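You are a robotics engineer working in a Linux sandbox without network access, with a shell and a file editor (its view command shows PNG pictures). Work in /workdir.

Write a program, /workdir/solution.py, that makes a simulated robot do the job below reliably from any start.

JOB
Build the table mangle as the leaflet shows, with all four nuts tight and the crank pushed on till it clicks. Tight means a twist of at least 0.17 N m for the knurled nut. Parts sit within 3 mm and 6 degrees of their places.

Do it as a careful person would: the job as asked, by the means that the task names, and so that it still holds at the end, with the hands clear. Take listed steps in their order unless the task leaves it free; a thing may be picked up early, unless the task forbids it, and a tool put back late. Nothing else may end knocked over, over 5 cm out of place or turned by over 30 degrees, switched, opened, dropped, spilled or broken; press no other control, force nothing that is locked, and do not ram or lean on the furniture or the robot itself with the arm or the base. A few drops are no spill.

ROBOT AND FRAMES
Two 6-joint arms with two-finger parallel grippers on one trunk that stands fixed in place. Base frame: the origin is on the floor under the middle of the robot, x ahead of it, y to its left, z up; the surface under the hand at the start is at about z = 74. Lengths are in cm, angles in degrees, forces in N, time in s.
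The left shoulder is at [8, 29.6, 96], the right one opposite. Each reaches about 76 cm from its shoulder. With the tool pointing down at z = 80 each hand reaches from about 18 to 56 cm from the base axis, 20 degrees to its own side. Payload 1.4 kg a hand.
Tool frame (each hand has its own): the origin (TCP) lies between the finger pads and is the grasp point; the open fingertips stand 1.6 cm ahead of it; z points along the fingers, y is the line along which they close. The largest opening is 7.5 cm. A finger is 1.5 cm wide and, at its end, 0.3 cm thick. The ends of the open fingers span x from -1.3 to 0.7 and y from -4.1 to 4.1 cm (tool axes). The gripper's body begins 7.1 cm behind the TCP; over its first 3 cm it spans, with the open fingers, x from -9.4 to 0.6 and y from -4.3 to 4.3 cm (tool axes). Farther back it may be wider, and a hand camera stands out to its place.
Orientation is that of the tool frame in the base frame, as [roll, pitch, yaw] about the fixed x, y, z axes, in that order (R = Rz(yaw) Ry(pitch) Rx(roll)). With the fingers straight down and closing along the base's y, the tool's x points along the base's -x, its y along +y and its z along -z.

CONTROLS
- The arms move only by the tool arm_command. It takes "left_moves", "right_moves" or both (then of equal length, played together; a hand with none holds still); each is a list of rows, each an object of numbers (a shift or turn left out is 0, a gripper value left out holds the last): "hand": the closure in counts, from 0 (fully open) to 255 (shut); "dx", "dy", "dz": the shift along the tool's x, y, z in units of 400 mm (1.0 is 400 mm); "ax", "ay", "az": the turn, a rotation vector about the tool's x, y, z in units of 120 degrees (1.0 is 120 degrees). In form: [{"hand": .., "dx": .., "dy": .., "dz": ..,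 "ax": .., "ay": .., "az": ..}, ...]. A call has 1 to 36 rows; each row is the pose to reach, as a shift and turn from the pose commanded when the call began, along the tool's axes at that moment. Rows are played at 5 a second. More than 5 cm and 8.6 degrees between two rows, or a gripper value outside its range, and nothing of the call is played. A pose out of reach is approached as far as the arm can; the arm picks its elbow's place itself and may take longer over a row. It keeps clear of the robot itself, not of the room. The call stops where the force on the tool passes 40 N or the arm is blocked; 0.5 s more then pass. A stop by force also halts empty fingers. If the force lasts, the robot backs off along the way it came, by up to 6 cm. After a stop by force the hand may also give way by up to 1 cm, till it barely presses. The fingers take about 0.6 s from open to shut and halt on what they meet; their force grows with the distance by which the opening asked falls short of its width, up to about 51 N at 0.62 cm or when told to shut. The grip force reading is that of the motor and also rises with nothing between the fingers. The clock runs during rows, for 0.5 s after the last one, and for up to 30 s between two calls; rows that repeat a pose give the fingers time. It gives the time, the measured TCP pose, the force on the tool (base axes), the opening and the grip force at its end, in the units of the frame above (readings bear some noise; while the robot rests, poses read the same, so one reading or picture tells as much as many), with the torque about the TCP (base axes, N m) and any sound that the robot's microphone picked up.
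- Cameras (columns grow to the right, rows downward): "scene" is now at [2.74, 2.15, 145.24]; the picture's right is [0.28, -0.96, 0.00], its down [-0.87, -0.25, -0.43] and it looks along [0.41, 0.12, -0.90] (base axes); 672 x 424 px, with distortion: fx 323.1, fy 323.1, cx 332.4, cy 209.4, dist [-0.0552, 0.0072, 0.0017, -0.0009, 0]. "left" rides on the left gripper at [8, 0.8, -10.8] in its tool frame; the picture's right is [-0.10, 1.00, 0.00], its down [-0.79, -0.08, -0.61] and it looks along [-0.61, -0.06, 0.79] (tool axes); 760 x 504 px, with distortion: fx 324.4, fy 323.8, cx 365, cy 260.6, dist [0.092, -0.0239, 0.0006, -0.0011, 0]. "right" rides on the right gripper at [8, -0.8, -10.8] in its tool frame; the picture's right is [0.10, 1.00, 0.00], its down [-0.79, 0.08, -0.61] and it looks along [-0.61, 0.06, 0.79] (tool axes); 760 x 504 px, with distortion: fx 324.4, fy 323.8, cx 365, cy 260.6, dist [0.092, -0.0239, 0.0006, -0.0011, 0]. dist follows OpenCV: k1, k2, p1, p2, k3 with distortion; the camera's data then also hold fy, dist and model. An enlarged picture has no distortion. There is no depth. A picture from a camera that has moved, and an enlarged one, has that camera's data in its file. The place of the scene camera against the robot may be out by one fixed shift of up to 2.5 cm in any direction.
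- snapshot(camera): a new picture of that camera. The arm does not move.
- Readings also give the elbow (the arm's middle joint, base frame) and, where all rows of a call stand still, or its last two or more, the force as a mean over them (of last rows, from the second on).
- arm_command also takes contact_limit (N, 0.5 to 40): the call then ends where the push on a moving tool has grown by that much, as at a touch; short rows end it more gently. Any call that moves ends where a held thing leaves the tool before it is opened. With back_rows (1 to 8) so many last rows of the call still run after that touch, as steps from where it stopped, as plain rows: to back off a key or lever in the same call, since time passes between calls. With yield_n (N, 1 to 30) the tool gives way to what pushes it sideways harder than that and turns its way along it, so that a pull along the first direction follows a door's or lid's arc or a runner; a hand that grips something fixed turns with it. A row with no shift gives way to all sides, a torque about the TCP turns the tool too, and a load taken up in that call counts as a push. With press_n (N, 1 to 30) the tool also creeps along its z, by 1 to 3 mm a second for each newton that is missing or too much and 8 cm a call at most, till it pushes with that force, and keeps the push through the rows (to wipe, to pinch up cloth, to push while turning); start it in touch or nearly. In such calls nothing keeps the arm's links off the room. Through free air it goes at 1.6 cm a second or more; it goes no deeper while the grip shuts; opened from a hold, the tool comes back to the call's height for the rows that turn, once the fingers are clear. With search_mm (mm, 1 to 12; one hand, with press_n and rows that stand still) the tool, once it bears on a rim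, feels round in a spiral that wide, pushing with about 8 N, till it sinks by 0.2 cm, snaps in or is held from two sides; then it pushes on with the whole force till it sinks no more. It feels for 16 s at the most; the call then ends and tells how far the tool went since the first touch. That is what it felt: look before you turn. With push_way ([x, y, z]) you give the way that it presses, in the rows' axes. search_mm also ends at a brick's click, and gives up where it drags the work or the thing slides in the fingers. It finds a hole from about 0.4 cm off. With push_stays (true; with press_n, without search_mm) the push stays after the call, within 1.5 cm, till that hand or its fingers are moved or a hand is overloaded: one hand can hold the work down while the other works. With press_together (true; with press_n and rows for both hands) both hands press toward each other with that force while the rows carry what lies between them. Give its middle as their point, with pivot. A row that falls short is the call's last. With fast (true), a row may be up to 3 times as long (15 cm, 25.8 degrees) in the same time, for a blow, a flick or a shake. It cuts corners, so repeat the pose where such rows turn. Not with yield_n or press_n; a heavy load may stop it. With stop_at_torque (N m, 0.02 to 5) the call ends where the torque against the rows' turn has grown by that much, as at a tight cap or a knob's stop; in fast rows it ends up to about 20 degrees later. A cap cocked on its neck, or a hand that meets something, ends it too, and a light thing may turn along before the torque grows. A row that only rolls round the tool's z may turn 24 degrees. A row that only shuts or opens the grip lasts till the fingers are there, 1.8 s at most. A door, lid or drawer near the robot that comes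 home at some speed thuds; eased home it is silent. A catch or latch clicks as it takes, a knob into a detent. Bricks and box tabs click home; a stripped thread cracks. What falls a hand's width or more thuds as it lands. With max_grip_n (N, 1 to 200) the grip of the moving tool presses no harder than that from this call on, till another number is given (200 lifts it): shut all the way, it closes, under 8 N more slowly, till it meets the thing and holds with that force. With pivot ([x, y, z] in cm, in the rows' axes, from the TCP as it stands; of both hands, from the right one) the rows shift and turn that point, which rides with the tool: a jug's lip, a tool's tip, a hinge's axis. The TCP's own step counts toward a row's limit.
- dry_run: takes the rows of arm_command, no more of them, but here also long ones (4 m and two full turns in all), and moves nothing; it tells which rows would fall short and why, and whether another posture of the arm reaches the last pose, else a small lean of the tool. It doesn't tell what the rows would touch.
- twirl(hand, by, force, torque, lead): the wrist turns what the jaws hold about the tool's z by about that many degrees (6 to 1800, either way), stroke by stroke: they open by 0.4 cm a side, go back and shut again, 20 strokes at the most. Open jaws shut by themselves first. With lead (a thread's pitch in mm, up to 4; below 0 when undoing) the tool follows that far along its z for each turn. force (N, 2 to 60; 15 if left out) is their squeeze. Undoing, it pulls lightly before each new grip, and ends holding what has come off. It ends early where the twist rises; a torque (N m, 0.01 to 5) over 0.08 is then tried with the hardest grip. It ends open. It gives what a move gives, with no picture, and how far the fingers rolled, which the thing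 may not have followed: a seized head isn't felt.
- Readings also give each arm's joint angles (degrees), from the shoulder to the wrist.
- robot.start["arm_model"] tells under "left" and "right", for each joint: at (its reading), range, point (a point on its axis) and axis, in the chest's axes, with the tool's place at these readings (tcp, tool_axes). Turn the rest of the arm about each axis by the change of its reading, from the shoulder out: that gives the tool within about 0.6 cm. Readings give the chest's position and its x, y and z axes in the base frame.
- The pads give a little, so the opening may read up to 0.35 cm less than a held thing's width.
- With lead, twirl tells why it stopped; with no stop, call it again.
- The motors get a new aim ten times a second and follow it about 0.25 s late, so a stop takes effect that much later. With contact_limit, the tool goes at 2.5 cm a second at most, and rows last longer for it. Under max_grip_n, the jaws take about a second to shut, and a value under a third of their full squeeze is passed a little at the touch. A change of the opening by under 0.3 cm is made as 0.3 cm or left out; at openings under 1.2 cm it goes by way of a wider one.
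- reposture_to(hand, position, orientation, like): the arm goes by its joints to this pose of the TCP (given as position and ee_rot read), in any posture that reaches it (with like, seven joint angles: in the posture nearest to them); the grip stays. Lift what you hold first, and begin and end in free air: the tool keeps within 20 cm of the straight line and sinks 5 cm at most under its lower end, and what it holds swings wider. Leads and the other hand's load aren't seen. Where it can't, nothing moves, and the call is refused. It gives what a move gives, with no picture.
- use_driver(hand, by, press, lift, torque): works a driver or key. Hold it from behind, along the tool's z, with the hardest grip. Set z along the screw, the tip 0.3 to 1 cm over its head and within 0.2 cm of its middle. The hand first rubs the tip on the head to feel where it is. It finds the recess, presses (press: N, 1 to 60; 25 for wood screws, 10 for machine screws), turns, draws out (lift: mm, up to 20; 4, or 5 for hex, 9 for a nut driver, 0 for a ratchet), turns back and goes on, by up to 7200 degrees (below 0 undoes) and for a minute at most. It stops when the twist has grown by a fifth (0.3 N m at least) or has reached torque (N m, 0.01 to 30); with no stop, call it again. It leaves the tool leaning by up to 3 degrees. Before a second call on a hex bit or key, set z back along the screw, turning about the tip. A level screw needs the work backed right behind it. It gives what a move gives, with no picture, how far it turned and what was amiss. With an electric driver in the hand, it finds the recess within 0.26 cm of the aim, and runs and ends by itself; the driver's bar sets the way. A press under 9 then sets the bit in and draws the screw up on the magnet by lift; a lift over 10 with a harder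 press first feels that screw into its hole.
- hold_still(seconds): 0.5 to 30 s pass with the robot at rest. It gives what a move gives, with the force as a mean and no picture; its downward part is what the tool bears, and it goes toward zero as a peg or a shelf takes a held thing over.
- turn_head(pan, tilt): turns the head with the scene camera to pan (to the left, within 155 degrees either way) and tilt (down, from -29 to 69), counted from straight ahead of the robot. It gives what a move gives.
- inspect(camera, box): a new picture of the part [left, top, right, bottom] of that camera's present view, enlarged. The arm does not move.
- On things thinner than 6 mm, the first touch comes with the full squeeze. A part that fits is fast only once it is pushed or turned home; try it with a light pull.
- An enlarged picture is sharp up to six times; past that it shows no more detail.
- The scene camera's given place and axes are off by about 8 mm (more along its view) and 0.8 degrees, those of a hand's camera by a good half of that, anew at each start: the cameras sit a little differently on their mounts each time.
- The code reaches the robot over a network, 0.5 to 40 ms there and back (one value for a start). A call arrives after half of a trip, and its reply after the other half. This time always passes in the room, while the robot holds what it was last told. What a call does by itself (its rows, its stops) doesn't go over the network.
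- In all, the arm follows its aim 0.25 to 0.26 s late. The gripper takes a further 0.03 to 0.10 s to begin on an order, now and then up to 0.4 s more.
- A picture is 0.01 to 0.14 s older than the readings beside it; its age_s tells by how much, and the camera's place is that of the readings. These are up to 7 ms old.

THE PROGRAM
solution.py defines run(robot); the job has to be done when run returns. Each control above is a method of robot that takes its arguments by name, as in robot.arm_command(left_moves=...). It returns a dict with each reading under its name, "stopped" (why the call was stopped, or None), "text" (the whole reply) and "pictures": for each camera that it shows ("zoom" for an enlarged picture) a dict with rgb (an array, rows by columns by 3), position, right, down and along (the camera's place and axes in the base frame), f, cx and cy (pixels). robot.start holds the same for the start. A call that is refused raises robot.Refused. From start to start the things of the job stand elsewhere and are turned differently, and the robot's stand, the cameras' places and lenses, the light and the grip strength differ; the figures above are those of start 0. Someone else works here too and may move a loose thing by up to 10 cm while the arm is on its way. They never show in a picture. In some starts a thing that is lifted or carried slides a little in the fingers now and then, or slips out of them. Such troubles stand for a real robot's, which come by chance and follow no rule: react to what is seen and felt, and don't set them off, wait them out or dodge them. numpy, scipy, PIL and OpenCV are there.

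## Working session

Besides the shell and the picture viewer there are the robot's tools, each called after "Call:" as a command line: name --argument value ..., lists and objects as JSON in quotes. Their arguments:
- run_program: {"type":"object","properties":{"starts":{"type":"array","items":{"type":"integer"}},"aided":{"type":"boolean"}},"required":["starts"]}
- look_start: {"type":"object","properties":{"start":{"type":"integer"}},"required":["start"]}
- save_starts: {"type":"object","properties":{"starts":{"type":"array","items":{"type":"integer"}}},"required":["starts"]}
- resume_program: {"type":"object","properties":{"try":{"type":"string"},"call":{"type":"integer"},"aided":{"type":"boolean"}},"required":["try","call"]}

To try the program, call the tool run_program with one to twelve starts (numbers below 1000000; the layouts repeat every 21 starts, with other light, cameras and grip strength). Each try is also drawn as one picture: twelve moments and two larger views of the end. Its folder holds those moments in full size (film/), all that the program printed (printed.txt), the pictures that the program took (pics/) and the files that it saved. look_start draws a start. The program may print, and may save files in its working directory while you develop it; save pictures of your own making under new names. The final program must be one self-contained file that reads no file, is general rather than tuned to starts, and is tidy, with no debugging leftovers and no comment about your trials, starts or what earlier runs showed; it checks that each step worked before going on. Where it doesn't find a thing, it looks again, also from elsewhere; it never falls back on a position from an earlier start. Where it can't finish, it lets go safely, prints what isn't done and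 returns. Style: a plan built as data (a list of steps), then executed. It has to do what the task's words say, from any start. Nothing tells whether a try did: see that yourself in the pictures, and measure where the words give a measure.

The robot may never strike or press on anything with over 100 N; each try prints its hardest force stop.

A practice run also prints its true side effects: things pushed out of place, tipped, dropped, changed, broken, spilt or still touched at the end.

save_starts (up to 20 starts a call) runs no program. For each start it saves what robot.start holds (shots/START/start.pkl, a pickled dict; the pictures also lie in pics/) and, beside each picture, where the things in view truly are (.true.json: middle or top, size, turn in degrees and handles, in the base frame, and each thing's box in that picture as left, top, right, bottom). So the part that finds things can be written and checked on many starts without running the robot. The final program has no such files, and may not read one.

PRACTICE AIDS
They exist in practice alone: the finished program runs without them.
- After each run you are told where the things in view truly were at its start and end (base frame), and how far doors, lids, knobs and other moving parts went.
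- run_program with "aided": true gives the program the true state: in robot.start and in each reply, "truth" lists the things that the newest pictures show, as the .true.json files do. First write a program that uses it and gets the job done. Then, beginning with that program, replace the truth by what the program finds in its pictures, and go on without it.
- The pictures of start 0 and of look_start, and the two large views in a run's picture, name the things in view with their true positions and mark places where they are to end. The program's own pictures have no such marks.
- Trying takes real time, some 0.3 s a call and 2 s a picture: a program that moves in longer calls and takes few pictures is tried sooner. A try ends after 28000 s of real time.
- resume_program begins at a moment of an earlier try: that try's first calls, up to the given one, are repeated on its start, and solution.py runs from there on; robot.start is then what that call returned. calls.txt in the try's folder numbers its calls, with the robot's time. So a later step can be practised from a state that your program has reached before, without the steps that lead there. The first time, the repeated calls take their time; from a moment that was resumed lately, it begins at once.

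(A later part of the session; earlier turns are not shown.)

```bash
cd /workdir/dev; cat job.py; cat devtools.py; cat build.py
```

```text
from shop import *
from contextlib import suppress

# ---------------------------------------------------------------- the plan

class Step:
    """Something to do with a part: its place in the frame, the way that it comes from, and how far out along it it enters.

    A part is let go at one of its release lengths, with the fingers opened by spare, in any of its free turns."""

    def __init__(self, action, kind, place, entry, way=UP, releases=(0.,), spare=1., push=0., turns=(np.eye(4),)):
        self.action, self.kind, self.place, self.entry, self.way = action, kind, place, entry, np.array(way, float)
        self.releases, self.spare, self.push, self.turns = releases, spare, push, turns


ENDS = (CHEEK, -CHEEK)
STUDS = [(x, y) for x in ENDS for y in (STUD, -STUD)]
DRIVE_AXIS, TOP_AXIS, NUT_SEAT, THREAD = 8.2, 13.15, 20.12, 0.6
PLAN = [Step('fit', PAN, shift(z=BASE_TOP), 0.5, push=16.),
        *[Step('fit', WOOD, shift(x, 0, SLOT_FLOOR), 10.65, releases=(7., 7.7, 8.4, 9.1)) for x in ENDS],
        Step('fit', DRIVE_ROLLER, shift(z=DRIVE_AXIS), 8.85),
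        Step('fit', TOP_ROLLER, shift(z=TOP_AXIS), 3.9),
        *[Step('fit', BRASS, shift(x, 0, 13.5), 2.75, releases=(0.8, 1.4)) for x in ENDS],
        *[Step('fit', SPRING, shift(x, 0, 16.5), 1.2, spare=0.8) for x in ENDS],
        Step('fit', RAIL, shift(z=SPACER_TOP), 2.1),
        *[step for x, y in STUDS for step in (Step('fit', NUT, shift(x, y, NUT_SEAT + THREAD), 0.7, releases=(0.1,)),
                                              Step('tighten', NUT, shift(x, y, NUT_SEAT), THREAD, spare=1.1))],
        *[Step('fit', BOARD, shift(0, y, BRACKET_TOP), 1.5, releases=(0., 0.7), spare=0.7) for y in (BOARD_PEG, -BOARD_PEG)],
        Step('fit', CRANK, shift(15.1, 0, DRIVE_AXIS), 2.1, way=(1, 0, 0), turns=ABOUT_X)]
HOVER, BRINK, PECK = 1.2, 0.35, 0.14
PECKS = [[(0, 0)], [(0, 0), (-1, 0), (1, 0)], [(0, -1), (0, 1), (-2, 0), (2, 0)], [(-1, -1), (1, 1), (-1, 1), (1, -1)],
         [(-3, 0), (3, 0), (0, -2), (0, 2)]]
PITCH, LEAST_STROKE, LONGEST_STROKE = 0.1, 60., 112.5
RUNNING_GRIP, SEATING_TWIST, TIGHT_TWIST, LEAST_TWIST = 25., 0.18, 0.36, 0.28
RUBBING = np.array([(0, 0, -0.6), (0.3, 0, -0.6), (-0.3, 0, -0.6), (0, 0.3, -0.6), (0, -0.3, -0.6), (0, 0, -1)])


# ---------------------------------------------------------------- fitting the parts

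class Fitter(Shop):
    """Fits parts into the frame."""

    def see_frame(self, views, spread):
        """Brings the frame's pose up to date as a hand's camera sees it."""
        frame = self.frame
        hold = stiffness((spread, spread, 0.1 + spread / 3), (0.2 + spread, 0.2 + spread, 0.2 + 2 * spread))
        steps = np.arange(-1, 2) * spread if spread > 0.2 else [0]
        starts = [frame.T @ shift(a, b) for a in steps for b in steps]
        score, T, _ = best_fit(views, frame.shape, starts, hold, max(0.07, spread / 2), self.cover(frame), 3, 0.035)
        trace('frame', score, untwist(inv(frame.T) @ T) * UNITS, view=views[0], items=[(frame.shape, T)])  #DEV
        if score > 0.25:
            self.set_frame(T)
        return score

    def side_view(self, points):
        """A picture from the scene camera, with the camera's pose fitted to the frame."""
        frame = self.frame
        view = self.scene_view(np.vstack([points, apply(frame.T, frame.shape.corners)]), 1.5)
        starts = [frame.T @ shift(a, b) for a in (-0.7, 0, 0.7) for b in (-0.7, 0, 0.7)]
        score, T, _ = best_fit([view], frame.shape, starts, stiffness(0.8, 1.), 0.3, self.cover(frame), 3, 0.05)
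        trace('side', score, untwist(inv(frame.T) @ T) * UNITS)  #DEV
        view.T = frame.T @ inv(T) @ view.T
        return [view] if score > 0.3 else []

    def gauge(self, arm, spread):
        """Measures the frame and the held part in the same pictures."""
        thing = arm.held
        thing.T = arm.T @ arm.in_hand
        views = [self.pictured(arm, thing, 2.5)]
        if thing.kind.small and spread > 0.2:
            views.insert(0, arm.look())
        if self.see_frame(views, spread) < 0.25:
            raise Trouble('the frame is not where it was')
        if not thing.kind.small:
            views += self.side_view(apply(thing.T, thing.shape.corners))
        if not any(self.see_held(arm, views, slide) for slide in (spread, 0.5, 1.2) if slide >= spread):
            raise Trouble(f'the {thing.kind.name} is not to be made out in the fingers')

    def on_way(self, arm, step, place, length):
        """The pose of the tool with its part some length out from its place."""
        return self.frame.T @ shift(*step.way * length) @ place @ inv(arm.in_hand)

    def length_out(self, arm, step, place):
        return step.way @ (inv(self.frame.T) @ arm.T @ arm.in_hand - place)[:3, 3]

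    def align(self, arm, step, place):
        """Brings the held part to the brink of its way in, till the pictures ask for no more change."""
        spread, length = 0.5, step.entry + HOVER
        for _ in range(5):
            before = self.on_way(arm, step, place, length)
            self.gauge(arm, spread)
            distance, angle = gap(before @ arm.in_hand, self.on_way(arm, step, place, length) @ arm.in_hand)
            change = distance + math.radians(angle) * step.kind.shape.radius
            trace('align', step.kind.name, change, untwist(inv(self.frame.T @ place) @ arm.held.T) * UNITS, 'sag', arm.sag * UNITS)  #DEV
            if change > 0.6:
                arm.reach(self.on_way(arm, step, place, length), 0.5)
            settled = spread < 0.2 and change < 0.15
            spread, length = 0.12, step.entry + BRINK
            if settled:
                break
            arm.reach(self.on_way(arm, step, place, length), 0.3)

    def lower(self, arm, step, place, release):
        """Takes the held part along its way to where it is let go. Returns whether it got there."""
        length, end = step.entry + BRINK, release - 0.12
        while length > end:
            length = max(end, length - (0.9 if length > step.entry - 1 or length < 2 else 2.))
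            arm.feel(self.on_way(arm, step, place, length), 0.2 if length > step.entry - 1 else 0.4, 22.)
            trace('lower', length, untwist(inv(self.frame.T @ place) @ arm.T @ arm.in_hand) * UNITS, np.array(arm['wrist_force']))  #DEV
            if self.length_out(arm, step, place) > max(length + 0.25, release + min(0.5, (step.entry - release) / 2)):
                return False
        return True

    def insert(self, arm, step, place, release):
        """Puts the held part in; where it catches, draws it back and tries a little to one side."""
        self.go(arm, self.on_way(arm, step, place, step.entry + HOVER))
        for pecks in PECKS:
            self.check_grip(arm)
            self.align(arm, step, place)
            sideways = unit(np.cross(step.way, (arm.held.centre - (arm.T @ arm.mount)[:3, 3]) @ self.frame.T[:3, :3]))
            for a, b in pecks:
                aim = shift(*PECK * (a * np.cross(sideways, step.way) + b * sideways)) @ place
                if a or b:
                    arm.reach(self.on_way(arm, step, aim, step.entry + BRINK), 0.3)
                if self.lower(arm, step, aim, release):
                    return
                arm.reach(self.on_way(arm, step, aim, step.entry + HOVER), 0.6)
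        raise Trouble(f'the {step.kind.name} does not go in')

    def see_fitted(self, arm, thing, step):
        """Measures where a part has come to sit. Returns its distance and angle from its place."""
        place = thing.place
        views = [arm.look()] + ([self.pictured(arm, thing, 2.)] if thing.kind.small else [])
        self.see_frame(views, 0.3)
        views += self.side_view(apply(thing.T, thing.shape.corners))
        starts = [self.frame.T @ shift(*step.way * length) @ place for length in np.arange(0, step.entry + 0.5, 0.3)]
        score, T, _ = best_fit(views, thing.shape, starts, stiffness(0.2, 2.), 0.1, self.cover(thing), 4, 0.04)
        trace('fitted', thing.kind.name, score, untwist(inv(self.frame.T @ place) @ T) * UNITS, view=views[-1], items=[(thing.shape, T)])  #DEV
        return gap(self.frame.T @ place, T)

    def stations(self, step, relief):
        """The poses at which the part of a step may be let go, each with its release length."""
        stations, F = {}, self.frame.T
        for k, release in enumerate(step.releases):
            motions = [shift(*step.way * length) for length in np.linspace(0, step.entry + HOVER - release, 4)]
            if step.action == 'tighten':
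                motions += [shift(z=length) @ step.place @ turn_z(-angle) @ inv(step.place)
                            for length in (0, step.entry) for angle in np.linspace(0, LEAST_STROKE, 3)]
            for turn in step.turns:
                T = F @ shift(*step.way * release) @ step.place @ turn
                stations[Station(step.kind, T, self.arms, relief, F @ motions @ inv(F), step.spare, False, k)] = release
        return stations

    def find(self, kind):
        """The loose things of some kind; what is missing is looked for first."""
        for search in (self.survey, lambda: self.sweep([kind], self.last_place)):
            if self.missing([kind]):
                search()
        loose = [t for t in self.of_kind(kind) if t.place is None]
        if not loose:
            self.seen[:] = False
            raise Trouble(f'no {kind.name} is to be seen')
        return loose

    def leave(self, arm, step, place):
        thing = arm.held
        if step.push:
            T = self.on_way(arm, step, place, 0)
            arm.push(T, *step.push * RUBBING @ self.frame.T[:3, :3].T)
            trace('pushed', untwist(inv(self.frame.T @ place) @ arm.T @ arm.in_hand) * UNITS, np.array(arm['wrist_force']))  #DEV
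            arm.push(T, 0 * UP)
        arm.open(arm.width + step.spare)
        arm.held, thing.place, thing.T = None, place, self.frame.T @ place
        arm.move(shift(*self.frame.T[:3, :3] @ UP * 3) @ arm.aim, 1.)
        self.see_fitted(arm, thing, step)

    def fit(self, step):
        things = self.find(step.kind)
        stations = self.stations(step, self.relief(*things))
        arm, station, T = self.bring(things, list(stations))
        release = stations[station]
        place = shift(*-step.way * release) @ inv(self.frame.T) @ T
        self.insert(arm, step, place, release)
        self.leave(arm, step, place)

    def fitted(self, step):
        return min((t for t in self.of_kind(step.kind) if t.place is not None), key=lambda t: gap(t.place, step.place)[0])

    def stroke_angles(self, arm, step, place, relief):
        """The angles about its stud through which a nut can be turned in one stroke."""
        angles = np.arange(-LONGEST_STROKE, LONGEST_STROKE + 1, 7.5)
        q, room = arm.joints(np.array([[self.on_way(arm, step, place @ turn_z(-a), length) for a in angles] for length in (0, step.entry)]))
        ok = ((room > 4) & arm.free(q, relief, arm.width + step.spare, shy=False)).all(0)
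        ok |= (angles >= 0) & (angles <= LEAST_STROKE)
        stretch = np.cumsum(~ok)
        angles = angles[ok & (stretch == stretch[len(angles) // 2])]
        return angles[np.abs(angles - np.median(angles) - 1) <= LONGEST_STROKE / 2 + 3.7]

    def see_nut(self, arm, nut, step, length):
        """Measures how far a nut on its stud stands over its seat."""
        views = [self.pictured(arm, nut, 3.5)]
        self.see_frame(views, 0.25)
        starts = [self.frame.T @ shift(z=length + dz) @ step.place for dz in np.arange(-0.6, 0.61, 0.2)]
        score, T, _ = best_fit(views, nut.shape, starts, stiffness((0.005, 0.005, 0.3), 0.2), 0.07, self.cover(nut), 3, 0.035)
        length = (inv(self.frame.T @ step.place) @ T)[2, 3]
        trace('nut', score, length, view=views[0], items=[(nut.shape, T)])  #DEV
        if score < 0.4:
            raise Trouble('the nut is not to be made out on its stud')
        nut.place = shift(z=max(length, 0)) @ step.place
        self.set_frame(self.frame.T)
        return length

    def try_twist(self, arm, poses):
        """Turns a nut by small steps with the hardest grip till it resists as a tight one. Returns the greatest twist."""
        arm.close(200)
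        twists = []
        for T in between(poses[0], poses[4], 1., 2.5):
            arm.move([T] * 2)
            twists.append(arm['torque'][2])
            if twists[-1] > TIGHT_TWIST or len(twists) > 3 and max(twists) < SEATING_TWIST:
                break
        trace('twists', np.array(twists))  #DEV
        return np.mean(sorted(twists)[-2:])

    def tighten(self, step):
        """Runs a nut down its stud stroke by stroke, and turns it tight."""
        nut = self.fitted(step)
        relief = self.relief(nut)
        station, k, turn, g = cheapest(list(self.stations(step, relief)))
        arm, place = self.arms[k], step.place @ NUT.turns[turn]
        arm.in_hand, arm.width = inv(NUT.grips[g]), NUT.widths[g]
        angles, length, opening = self.stroke_angles(arm, step, place, relief), step.entry, arm.width + step.spare
        self.go(arm, self.on_way(arm, step, place, step.entry + HOVER + 0.6), opening)
        length = self.see_nut(arm, nut, step, length)
        arm.reach(self.on_way(arm, step, place, length))
        arm.sweep_through([self.on_way(arm, step, place @ turn_z(-a), length) for a in angles[angles <= 0][::-1]])
        seated, advance = False, PITCH * np.ptp(angles) / 360
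        for count in range(int(2 * THREAD / advance)):
            if count % 5 == 0 or seated:
                length = self.see_nut(arm, nut, step, length)
            poses = [self.on_way(arm, step, place @ turn_z(-a), max(0, length) - 0.04) for a in angles]
            if gap(arm.aim, poses[0])[0] > 0.08:
                arm.move(poses[0])
            if (seated or length < -0.12) and self.try_twist(arm, poses) > LEAST_TWIST and length < 0.22:
                arm.move(arm.T)
                arm.open(opening)
                arm.move(raised(arm.aim, 3), 1.)
                return
            now = int(np.argmin([gap(T, arm.aim)[1] for T in poses]))
            seated = arm.sweep_through(poses[now:], 255, max_grip_n=RUNNING_GRIP, stop_at_torque=SEATING_TWIST)
            trace('stroke', length, untwist(inv(poses[-1]) @ arm.T) * UNITS, np.array(arm['wrist_force']), arm['torque'][2], arm['width'])  #DEV
            now = int(np.argmin([gap(T, arm.aim)[1] for T in poses]))
            arm.sweep_through(poses[now::-1], closure_for(opening))
            length -= advance
        raise Trouble('the nut does not come tight')

    def recover(self):
        """Gets the hands clear and empty after a trouble."""
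        for arm in self.arms:
            if arm.held:
                with suppress(Trouble):
                    self.check_grip(arm)
            arm.back_off(self.relief())
            if arm.held:
                self.put_down(arm)

    def persist(self, action, *arguments, tries=10):
        """Does something, and begins it again after each trouble."""
        for attempt in range(tries):
            try:
                if attempt:
                    self.recover()
                return action(*arguments)
            except Trouble as trouble:
                trace('TROUBLE', trouble)  #DEV
                if attempt == tries - 1:
                    raise

    def prepare(self):
        """Maps the table, and learns the errors of the arms and their cameras."""
        self.persist(self.map_table, tries=3)
        for arm, count in zip(self.arms, (9, 7)):
            arm.find_mount()
            self.persist(self.calibrate, arm, count, tries=3)
            self.persist(self.park, arm)
        self.persist(self.survey)
        self.persist(self.sweep, PARTS)
from job import *
import pickle,time,os,traceback,io,json
np.set_printoptions(precision=2,suppress=True,linewidth=200)
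UNITS=np.array([1,1,1,57.3,57.3,57.3])
DEV=dict(log=None,n=0,calls=0,t0=time.time(),robot=None)
def overlay(view,items):
    img=view.rgb.copy()
    for sh,T in items:
        t=Trace(view,sh,T,.1,(),700)
        for u,c in zip(t.uv,t.contour): cv2.circle(img,tuple(int(a) for a in np.round(u*16)),10,(0,255,0) if c else (0,255,255),-1,cv2.LINE_AA,4)
    return img
def trace(*a,view=None,items=()):
    if DEV['log'] is None: DEV['log']=open('log.txt','w');os.makedirs('dbg',exist_ok=True)
    def f(x):
        if isinstance(x,(float,np.floating)): return '%.2f'%x
        if isinstance(x,tuple): return '('+' '.join(map(f,x))+')'
        if isinstance(x,np.ndarray) and x.ndim==1: return '['+' '.join('%.2f'%v for v in x)+']'
        return str(x)
    s='c%d %s'%(DEV['calls'],' '.join(map(f,a)))
    if view is not None:
        DEV['n']+=1;s+=' #%d'%DEV['n'];cv2.imwrite('dbg/%03d.jpg'%DEV['n'],overlay(view,items)[...,::-1],[1,85])
        pickle.dump(dict(call=getattr(view,'call',None),T=view.T,f=view.f,c=view.c,tool=getattr(view,'tool',None),width=getattr(view,'width',None),items=[T for _,T in items],text=s),open('dbg/%03d.pkl'%DEV['n'],'wb'))
    print(s,file=DEV['log'],flush=True)
class Counted:
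    def __init__(s,r): s._r=r;s.start=r.start;s.Refused=r.Refused;s.truth={}
    def __getattr__(s,name):
        f=getattr(s._r,name)
        def g(**k):
            r=f(**k);DEV['calls']+=1;s.last=r
            if r.get('truth'): s.truth=r['truth']
            if r.get('stopped') or name in('twirl',) or any(w in r.get('text','') for w in('sound','click','thud','crack','heard','short','reach','clear','itself')): trace('REPLY',name,{a:b for a,b in k.items() if 'moves' not in a},' | '.join(l for l in r['text'].split('\n') if not l.startswith(('left_','right_','chest','head','truth','left joints','right joints')))[:600])
            return r
        return g
_look=Arm.look
def _look2(self,*a,**k):
    v=_look(self,*a,**k);v.call=DEV['calls'];v.width=self.opening;return v
Arm.look=_look2
NAMES={'mangle frame':FRAME,'coil spring':SPRING,'wide peg board':PEG_BOARD,**{k.name:k for k in PARTS}}
def from_truth(t):
    k=NAMES[t['name']];c=np.array(t['centre'])
    R=turn_z(t['yaw']-90) if 'roller' in k.name else turn_z(t['yaw'])
    return Thing(k,shift(*c)@R@shift(*-k.shape.centre))
class _P(pickle.Pickler):
    def persistent_id(s,o):
        if isinstance(o,Kind): return ('kind',o.name)
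        if isinstance(o,Counted): return ('robot',0)
        if isinstance(o,Shape):
            for k in PARTS+FIXTURES:
                if k.shape is o: return ('shape',k.name)
        if isinstance(o,type) and o.__module__==Shop.__module__: return ('class',o.__name__)
        if isinstance(o,dict) and 'pictures' in o and 'text' in o: return ('reply',0)
def save_state(shop,tag):
    shop.left.take_reply(shop.robot.hold_still(seconds=0.5))
    with open('state_%s.pkl'%tag,'wb') as f:
        _P(f).dump((DEV['calls'],shop))
    trace('STATE',tag,'t=%.0f'%shop.left.reply['t'],'real=%.0f'%(time.time()-DEV['t0']))
def load_state(path,robot):
    class U(pickle.Unpickler):
        def persistent_load(s,p):
            K={k.name:k for k in PARTS+FIXTURES}
            return {'kind':lambda:K[p[1]],'shape':lambda:K[p[1]].shape,'robot':lambda:robot,'class':lambda:globals()[p[1]],'reply':lambda:robot.start}[p[0]]()
    DEV['calls'],shop=U(open('/workdir/runs/'+path,'rb')).load();shop.__class__=Fitter;DEV['shop']=shop
    for a in shop.arms: a.shunned=getattr(a,'shunned',[]);a.measured=reading_pose(robot.start,a.side) if a.side+'_position' in robot.start else a.measured
    return shop
def upright(shop):
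    for t in shop.of_kind(WOOD):
        if t.T[2,2]<-.5: t.T=t.T@TURNED_OVER
REC=[]
_play=Arm.play
def _play2(self,commands,*a,**k):
    r=_play(self,commands,*a,**k)
    REC.append((DEV['calls'],self.side,np.array(commands[-1]),self.measured,np.array(self['wrist_force']),np.array(self['torque']),self['width'],r))
    return r
Arm.play=_play2
def guarded(f):
    def run(robot):
        robot=Counted(robot)
        try: f(robot)
        except Exception: trace(traceback.format_exc())
        pickle.dump(REC,open('rec.pkl','wb'));trace('END real=%.0f'%(time.time()-DEV['t0']))
    return run
def dbg_view(run,n):
    import glob
    d=glob.glob('/workdir/runs/%03d_*'%run)[0];m=pickle.load(open(d+'/dbg/%03d.pkl'%n,'rb'))
    js=[(f,json.load(open(f))) for f in sorted(glob.glob(d+'/pics/*_zoom.json'))]
    ref=cv2.imread(d+'/dbg/%03d.jpg'%n).astype(float)
    c=[(np.abs(cv2.imread(f[:-4]+'png')-ref).mean(),f,j) for f,j in js if abs(j['f']-m['f'])<.6 and abs(j['cx']-m['c'][0])<.6 and abs(j['cy']-m['c'][1])<.6]
    _,f,j=min(c,key=lambda x:x[0]);v=View(dict(j,rgb=cv2.imread(f[:-4]+'png')[...,::-1]),m['T'])
    v.tool,v.items,v.width,v.file=m['tool'],m['items'],m['width'],f
    if v.tool is not None: v.cover=[(hand(v.width)[0],v.tool,.12)]
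    return v
def truth(robot,*names,fresh=True):
    t=robot.snapshot(camera='scene')['truth'] if fresh else robot.truth;F=[x for x in t if x['name']=='mangle frame'][0];c=np.array(F['centre'])-(0,0,10.7)
    yaw=F['yaw'] if 'shop' not in DEV or abs(wrap(F['yaw']-level(DEV['shop'].frame.T)[2]))<90 else F['yaw']+180
    for x in t:
        if any(n in x['name'] for n in names):
            p=apply(turn_z(-yaw),np.array(x['centre'])-c)
            if abs(p[1])<11 and abs(p[0])<26: trace('  TRUE',x['name'],p,wrap(x['yaw']-yaw),'tilt',x.get('tilt'),np.array(x.get('foot_top_z',[74,74]))-74)
_gauge=Fitter.gauge
def _gauge2(self,arm,spread):
    _gauge(self,arm,spread);t=self.robot.truth;th=arm.held
    F=[x for x in t if x['name']=='mangle frame'] if t else []
    c=[x for x in t if NAMES.get(x['name']) is th.kind] if F else []
    if c:
        F=F[0];yaw=F['yaw']+180*(abs(wrap(F['yaw']-level(self.frame.T)[2]))>90);mine=apply(inv(self.frame.T),th.centre)
        e=min([mine-apply(turn_z(-yaw),np.array(x['centre'])-F['centre']+(0,0,10.7)) for x in c],key=np.linalg.norm);trace('  ERR',th.kind.name,e,'tilt',np.degrees(np.arccos(abs(th.T[2,2]))),[x.get('tilt') for x in c])
Fitter.gauge=_gauge2
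def do_steps(shop,robot,steps):
    for i in steps:
        r=shop.persist(getattr(shop,PLAN[i].action),PLAN[i])
        if robot.truth: truth(robot,PLAN[i].kind.name)
        shop.result=r;save_state(shop,str(i))
import re,sys
MODS='geo kin parts space arm see find look shop job'.split()
def build(tail=None,final=False):
    imports=[];body=[]
    import os
    for m in [m for m in MODS if os.path.exists(f'/workdir/dev/{m}.py')]+([] if final else ['devtools'])+([tail] if tail else []):
        for l in open(f'/workdir/dev/{m}.py').read().rstrip().split('\n')+['','']:
            if re.match(r'from (%s|devtools) import \*'%'|'.join(MODS),l): continue
            if re.match(r'(import|from) \w',l):
                if l not in imports: imports.append(l)
                continue
            if final and l.rstrip().endswith('#DEV'): continue
            body.append(l)
    imports.sort(key=lambda l:(l.split()[1].split('.')[0] in('cv2','numpy','scipy'),l.startswith('from'),l))
    doc=open('/workdir/dev/doc.txt').read() if final else ''
    s=doc+'\n'.join(imports)+'\n\n'+'\n'.join(body).rstrip()+'\n'
    s=re.sub(r'\n{4,}','\n\n\n',s)
    compile(s,'solution.py','exec');open('/workdir/solution.py','w').write(s);print(len(s.split('\n')),'lines')
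if __name__=='__main__': build(None if sys.argv[1]=='final' else sys.argv[1],sys.argv[1]=='final')
```

```bash
cd /workdir/dev; cat look.py; sed -n 330,428p geo.py
```

```text
from find import *

# ---------------------------------------------------------------- looking round

SCENE_TILES = [[x, y, x + 240, y + 151] for y in (0, 136, 273) for x in (0, 216, 432)]
LANDMARKS = (FRAME, BOARD, RAIL, PEG_BOARD, TOP_ROLLER, DRIVE_ROLLER)
LARGE = (RAIL, DRIVE_ROLLER, TOP_ROLLER, BOARD, PEG_BOARD, PAN, CRANK)
UNKNOWN_TABLE = Shape([box(16, 100, -70, 110, TABLE, TABLE + STUD_TOP + 1)])


class Lookout(Stock):
    """The robot's cameras and the arms that carry them."""

    def __init__(self, robot):
        super().__init__()
        self.robot, self.rng = robot, np.random.default_rng(1)
        self.left, self.right = self.arms = Arm(robot, 'left'), Arm(robot, 'right')
        self.left.other, self.right.other = self.right, self.left
        self.scene = self.scene_tint = self.last_place = None
        self.scene_fix, self.sightings = np.eye(4), []

    def relief(self, *without):
        if not self.things:
            return Relief([(UNKNOWN_TABLE, np.eye(4))])
        out = list(without) + [arm.held for arm in self.arms]
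        return Relief([(t.shape, t.T) for t in self.things if t not in out])

    def carry(self, T):
        super().carry(T)
        self.scene_fix = T @ self.scene_fix
        self.sightings = [(arm, q, T @ seen, root) for arm, q, seen, root in self.sightings]

    def park(self, arm, swing=115):
        swing *= SIDES[arm.side]
        T = tool(swing, 8, 0, foot(arm.side) + apply(turn_z(swing), (21, 0, 5)))
        if gap(arm.T, T)[0] > 3:
            arm.travel(T, self.relief())

    def go(self, arm, T, opening=None, relief=None):
        """Takes an arm to a pose, with the other one out of its way."""
        other = arm.other
        if np.linalg.norm(other.balls()[:, None] - np.linspace(foot(arm.side), T[:3, 3], 6), axis=2).min() < 28:
            self.park(other, 45)
        arm.travel(T, relief or self.relief(), opening)

    def scene_view(self, points=None, spare=2.):
        """The whole scene in a sharp picture, or the part of it that shows some points."""
        if points is None:
            self.scene = self.robot.snapshot(camera='scene')['pictures']['scene']
            view = stitch(self.scene, [self.robot.inspect(camera='scene', box=b)['pictures']['zoom'] for b in SCENE_TILES])
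        else:
            area = picture_box(self.scene, apply(inv(self.scene_fix @ View(self.scene).T), points), spare)
            view = View(self.robot.inspect(camera='scene', box=area)['pictures']['zoom'])
        view.T, view.cover = self.scene_fix @ view.T, [(ROBOT_BODY, np.eye(4), 0.5)] + self.left.bulk() + self.right.bulk()
        return view

    def scan(self, view, point, tint, *without, detail=22.):
        """Makes a view of the table near a point ready for a search for unknown things."""
        steps = np.arange(-1, 1, 0.02) * 0.6 * view.size[0] / view.f * np.linalg.norm(view.T[:3, 3] - point)
        region = np.array([(point[0] + a, point[1] + b, TABLE) for a in steps for b in steps])
        scan = Scan(view.shrunk(detail * np.linalg.norm(view.T[:3, 3] - point) / view.f), region, tint)
        self.screen(scan, *without)
        return scan

    def map_table(self):
        """Finds the table and the large things on it with the scene camera."""
        for arm in self.arms:
            self.park(arm)
        ahead = heading(self.robot.start['pictures']['scene']['along'])
        for pan in (ahead, 20., 45., -5.):
            self.robot.turn_head(pan=float(pan), tilt=58.)
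            view = self.scene_view()
            view.cover, self.things = [], []
            scan = Scan(view, TABLE_MIDDLE)
            self.outline, self.scene_tint = scan.table(), scan.white[1:]
            for kind in (FRAME, LEAFLET, BOARD, PEG_BOARD, RAIL):
                self.find_large(scan, kind, 1.5)
            if self.of_kind(FRAME):
                break
        else:
            self.things = []
            raise Trouble('the frame is not to be seen')
        for _ in range(2):
            T = true_level(view, self.things) @ inv(view.T)
            self.carry(T)
            view.T = T @ view.T
        self.things, scan = [], Scan(view, TABLE_MIDDLE)
        for kind in (FRAME, LEAFLET):
            self.find_large(scan, kind)
        shown = scan.table()
        scan.keep_to(shown)
        self.outline = cv2.boxPoints(cv2.minAreaRect(shown)).astype(float)
        for kind in LARGE:
            self.find_large(scan, kind)
        trace('map', *[t.kind.name for t in self.things], view=view, items=[(t.shape, t.T) for t in self.things])  #DEV
        if not self.of_kind(FRAME):
            self.things = []
            raise Trouble('the frame is not to be seen')

    def take_in(self, scan, enlarge, farthest):
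        """Adds the missing things that a scan shows, and notes the bare table in it."""
        for kind in self.missing(LARGE):
            self.find_large(scan, kind, 0.3)
        self.find_small(scan, enlarge)
        low, high = scan.view.project(self.grid), scan.view.project(self.grid + (0, 0, 2))
        self.seen |= (scan.view.inside(low, 8) & scan.view.inside(high, 8) & ~lookup(scan.hidden, low) &
                      (np.linalg.norm(self.grid - scan.eye, axis=-1) < farthest))
        trace('missing', *[k.name for k in self.missing()], view=scan.view, items=[(t.shape, t.T) for t in self.things])  #DEV

    def survey(self):
        """Checks the map against the scene camera and looks for what is missing."""
        for arm in self.arms:
            self.park(arm)
        view = self.scene_view()
        scan = Scan(view, TABLE_MIDDLE, self.scene_tint)
        self.screen(scan)
        scan.keep_to(self.outline)
        self.take_in(scan, lambda point: self.scan(self.scene_view(point[None]), point, self.scene_tint), 150)

    def viewpoints(self, arm, points, near, far, margin=3., n=4000):
        """Reachable tool poses from which the camera sees most of some points, with their joint angles."""
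        u, middle = self.rng.uniform, points.mean(0)
        outward = heading(middle - foot(arm.side))
        R = (spin(2, np.radians(outward + u(-115, 115, n))) @ spin(1, np.radians(u(-42, 25, n))) @
             spin(0, np.radians(u(-25, 25, n))) @ TOOL_DOWN[:3, :3])
        aim = apply(arm.mount, unit(np.c_[u(-0.3, 0.3, n), u(-0.3, 0.5, n), np.ones(n)]) * u(near, far, (n, 1)))
        T = np.tile(np.eye(4), (n, 1, 1))
        T[:, :3, :3], T[:, :3, 3] = R, middle - (R @ aim[..., None])[..., 0]
        q, room = arm.joints(T)
        T, q = T[room > 5], q[room > 5]
        ok = arm.free(q, self.relief(), FULL_OPENING, margin, shy=False)
        T, q = T[ok][:300], q[ok][:300]
        camera = View(arm.camera, arm.mount)
        uv = camera.pixels(apply(inv(T @ arm.mount), points))
        seen = camera.inside(uv, 15) & (lookup(camera.mask(hand(FULL_OPENING)[0], np.eye(4)), uv) == 0)
        eyes = np.repeat((T @ arm.mount)[:, :3, 3], len(points), 0)
        for shape, U in [(ROBOT_BODY, np.eye(4))] + [(t.shape, t.T) for t in self.things if not t.kind.small]:
            if shape.distance(apply(inv(U), points)).mean() > 0.3:
                X = apply(inv(U), np.tile(points, (len(T), 1)))
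                seen &= ~shape.blocks(X, apply(inv(U), eyes), 0.2).reshape(seen.shape)
        share = seen.mean(1)
        ok = (share > 0.85 * share.max(initial=0)) & (share > 0.2)
        return T[ok], q[ok]

    def visit(self, points, near, far, arms=None):
        """Brings a hand's camera to where it looks down on some points. Returns the arm, or None."""
        middle = points.mean(0)
        for arm in arms or sorted(self.arms, key=lambda a: np.linalg.norm(middle - foot(a.side)) - 8 * (a is self.left)):
            for stretch in (1, 1.6):
                T, q = self.viewpoints(arm, points, near, far * stretch) if arm.held is None else ([], [])
                if len(T):
                    rays = (T @ arm.mount)[:, :3, 3] - middle
                    cost = (np.abs(unit(rays)[:, 2] - 0.82) * 200 + np.linalg.norm(rays, axis=1) * 2 +
                            np.abs(q - arm.q)[:, 3:].max(1) / 4)
                    self.go(arm, T[np.argmin(cost)], FULL_OPENING)
                    return arm
        return None

    def sweep(self, kinds, near=None, looks=10):
        """Looks with the hands' cameras at the unseen parts of the table till some kinds are all found."""
        reach = np.min([np.linalg.norm((self.grid - foot(side))[..., :2], axis=-1) for side in SIDES], 0)
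        open_ = (inset(self.outline, self.grid) > -3) & (reach < 70) & (self.relief().under(self.grid, 0.6) < TABLE + 1.3)
        for _ in range(looks):
            wanted = self.missing(kinds)
            unseen = open_ & ~self.seen
            if not wanted or not unseen.any():
                break
            likely = [near] if near is not None else [t.centre for t in self.things if t.kind.small == wanted[0].small]
            distance = np.linalg.norm(self.grid[:, :, None, :2] - np.array(likely + [foot('left')])[:, :2], axis=-1)
            weight = unseen * (0.02 + np.exp(-distance[..., :max(1, len(likely))].min(-1) / (8 if wanted[0].small else 25)))
            weight = cv2.GaussianBlur(weight, (0, 0), 3 if wanted[0].small else 6) * unseen
            middle = self.grid.reshape(-1, 3)[np.argmax(weight)]
            patch = unseen & (np.linalg.norm(self.grid - middle, axis=-1) < 10)
            points = self.grid[patch][::max(1, patch.sum() // 25)] + (0, 0, 1)
            open_ &= np.linalg.norm(self.grid - middle, axis=-1) > 5
            arm = self.visit(points, 22, 30)
            if arm:
                view = arm.look(points, 5 if wanted[0].small else 14)
                self.take_in(self.scan(view, middle, arm.tint, detail=13),
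                             lambda point: self.scan(arm.look(point[None], 3.5), point, arm.tint), 50)

    def sight(self, arm, thing, spread):
        """Finds a landmark although the camera may point some degrees wrong, and learns the arm's errors from it."""
        view = arm.look(apply(thing.T, thing.shape.corners), 1 + spread / 2)
        eye = shift(*view.T[:3, 3])
        grid = np.arange(-spread, spread + 0.1, 1.5)
        starts = [eye @ pose(rot(view.T[:3, :3] @ np.radians([a, b, 0]))) @ inv(eye) @ thing.T for a in grid for b in grid]
        score, T, information = best_fit([view], thing.shape, starts, stiffness(2, 3), 0.45, self.cover(thing))
        trace('sight', arm.side, thing.kind.name, score, gap(T, thing.T), view=view, items=[(thing.shape, T)])  #DEV
        if score < 0.42:
            return False
        A = adjoint(inv(view.tool) @ T)
        doubt = A @ (np.linalg.inv(information) + np.linalg.inv(stiffness(0.12, 0.25))) @ A.T
        root = np.linalg.cholesky(np.linalg.inv(doubt + np.linalg.inv(stiffness(0.08, 0.2)))).T
        self.sightings.append((arm, view.q, thing.T @ inv(T) @ view.tool, root))
        if arm.tint is None:
            arm.tint = Scan(view, table_grid(0.5).reshape(-1, 3)).white[1:]
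        self.carry(fit_errors(self.arms, self.sightings))
        return True

    def calibrate(self, arm, count):
        """Looks at landmarks from poses spread over the arm's reach."""
        marks = [t for t in self.of_kind(*LANDMARKS) if np.linalg.norm((t.centre - foot(arm.side))[:2]) < 62 or t is self.frame]
        for _ in range(count + 4):
            known = [s[1] for s in self.sightings if s[0] is arm]
            if len(known) >= count:
                break
            options = []
            for thing in [self.frame] if len(known) < 2 else self.rng.permutation(marks)[:3]:
                skin = apply(thing.T, thing.kind.skin[::len(thing.kind.skin) // 20])
                T, q = self.viewpoints(arm, skin, 20, 34 if known and thing is not self.frame else 55, 3. if known else 7.)
                apart = np.linalg.norm((q[:, None] - np.array(known + [arm.q])) * (2, 1, 1, 1, 1.5, 0.7), axis=2).min(1)
                options += [(a - np.abs(p - arm.q).max() / 5, U, thing) for a, U, p in zip(apart, T, q)]
            if options:
                _, T, thing = max(options, key=lambda o: o[0])
                self.go(arm, T, FULL_OPENING)
                self.sight(arm, thing, 3 if len(known) > 1 else 9)
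        if sum(s[0] is arm for s in self.sightings) < count / 2:
            raise Trouble(f'the {arm.side} camera does not find the things that the scene camera shows')

def sample(image, uv):
    uv = uv.astype(np.float32)
    return cv2.remap(image, uv[..., 0], uv[..., 1], cv2.INTER_LINEAR, borderMode=cv2.BORDER_REPLICATE)


class Trace:
    """The edges of a shape in one view, each with the image edges found across it."""

    def __init__(self, view, shape, T, reach, cover=(), most=500):
        M = inv(view.T) @ T
        index, contour = shape.outline(inv(M)[:3, 3])
        Y = apply(M, shape.points[index])
        uv = view.pixels(Y)
        step = view.pixels(Y + 0.05 * shape.tangents[index] @ M[:3, :3].T) - uv
        ok = (Y[:, 2] > 2) & view.inside(uv) & (np.linalg.norm(step, axis=1) * Y[:, 2] > 0.01 * view.f)
        for other, U, grow in list(cover) + view.cover:
            k = np.nonzero(ok)[0]
            ok[k] = ~other.blocks(apply(inv(U) @ T, shape.points[index[k]]), apply(inv(U), view.T[:3, 3]), grow)
        k = np.nonzero(ok)[0]
        if len(k) > most:
            k = k[np.linspace(0, len(k) - 1, most).astype(int)]
        self.view, self.index, self.contour, self.uv = view, index[k], contour[k], uv[k]
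        self.points, self.n = shape.points[self.index], len(k)
        if not self.n:
            return
        along = unit(step[k])
        self.normal = along[:, ::-1] * (1, -1)
        self.scale = view.f / np.median(Y[k, 2])
        pitch = max(1., reach * self.scale / 24)
        half = max(3, int(reach * self.scale / pitch) + 2)
        offsets = np.arange(-half, half + 1) * pitch
        grid = self.uv[:, None] + offsets[None, :, None] * self.normal[:, None]
        image = view.tones(0.9 if pitch < 1.6 else 1.8 if pitch < 3.2 else 3.5)
        profile = sum(sample(image, grid + s * 2.2 * pitch * along[:, None]) for s in (-1, 0, 1)) / 3
        slope = np.linalg.norm(profile[:, 2:] - profile[:, :-2], axis=2)
        a, b, c = slope[:, :-2], slope[:, 1:-1], slope[:, 2:]
        peak = np.where((b > a) & (b >= c), b, 0)
        best = np.argsort(-peak, axis=1)[:, :5]
        fraction = 0.5 * (a - c) / np.minimum(a - 2 * b + c, -1e-6)
        self.found = offsets[2:-2][best] + pitch * np.take_along_axis(fraction, best, 1).clip(-0.5, 0.5)
        strength = np.take_along_axis(peak, best, 1)
        self.strength = strength ** 2 / (strength ** 2 + 0.12 ** 2)

    def offsets(self, M, points=None):
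        """How far each sample lies across its edge when the shape is at M in the camera's frame."""
        Y = apply(M, self.points if points is None else points)
        return ((self.view.pixels(Y) - self.uv) * self.normal).sum(1), Y

    def match(self, offsets, sigma):
        """Soft assignment: residual (pixels) and weight of each sample."""
        residual = self.found - offsets[:, None]
        w = self.strength * np.exp(-0.5 * (residual / sigma) ** 2)
        total = w.sum(1)
        return (w * residual).sum(1) / (total + 1e-9), total / (total + 0.12)

    def jacobian(self, M, Y):
        """Change of the offsets with a small motion of the shape in its own frame."""
        g = np.c_[self.normal, -(self.normal * Y[:, :2]).sum(1) / Y[:, 2]] * (self.view.f / Y[:, 2:]) @ M[:3, :3]
        return np.c_[g, np.cross(self.points, g)]

    def equations(self, M, sigma, weights=1.):
        """Normal equations for a small motion of the shape in its own frame."""
        offsets, Y = self.offsets(M)
        residual, weight = self.match(offsets, sigma)
        weight, J = weight * weights / sigma ** 2, self.jacobian(M, Y)
        return J.T @ (J * weight[:, None]), J.T @ (weight * residual)

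    def support(self, M, sigma):
        """For each sample, how well an image edge bears it out (0 to 1)."""
        residual = self.found - self.offsets(M)[0][:, None]
        return (self.strength * np.exp(-0.5 * (residual / sigma) ** 2)).max(1)


def fit_pose(views, shape, T, reaches, prior=None, cover=(), most=500):
    """Slides the shape's edges onto the image edges. prior is (pose, 6x6 information in the shape's frame)."""
    anchor, hold = prior if prior else (T, stiffness(3, 20))
    information = hold
    for reach in reaches:
        traces = [t for t in (Trace(v, shape, T, reach, cover, most) for v in views) if t.n > 5]
        for width in (0.6, 0.45, 0.35, 0.25, 0.2):
            information, pull = hold.copy(), hold @ untwist(inv(T) @ anchor)
            for t in traces:
                H, g = t.equations(inv(t.view.T) @ T, max(1., width * reach * t.scale), min(1., 40 / t.n))
                information, pull = information + H, pull + g
            T = T @ twist(np.linalg.solve(information, pull))
    return T, information


def edge_score(views, shape, T, tolerance, cover=(), most=500):
    """Mean support of the shape's visible edges, silhouettes counting double, and their number."""
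    total = count = 0.
    for view in views:
        t = Trace(view, shape, T, 2.5 * tolerance, cover, most)
        if t.n:
            w = 0.5 + 0.5 * t.contour
            total += w @ t.support(inv(view.T) @ T, max(1., tolerance * t.scale))
            count += w.sum()
    return total / max(count, 1e-9), count
```

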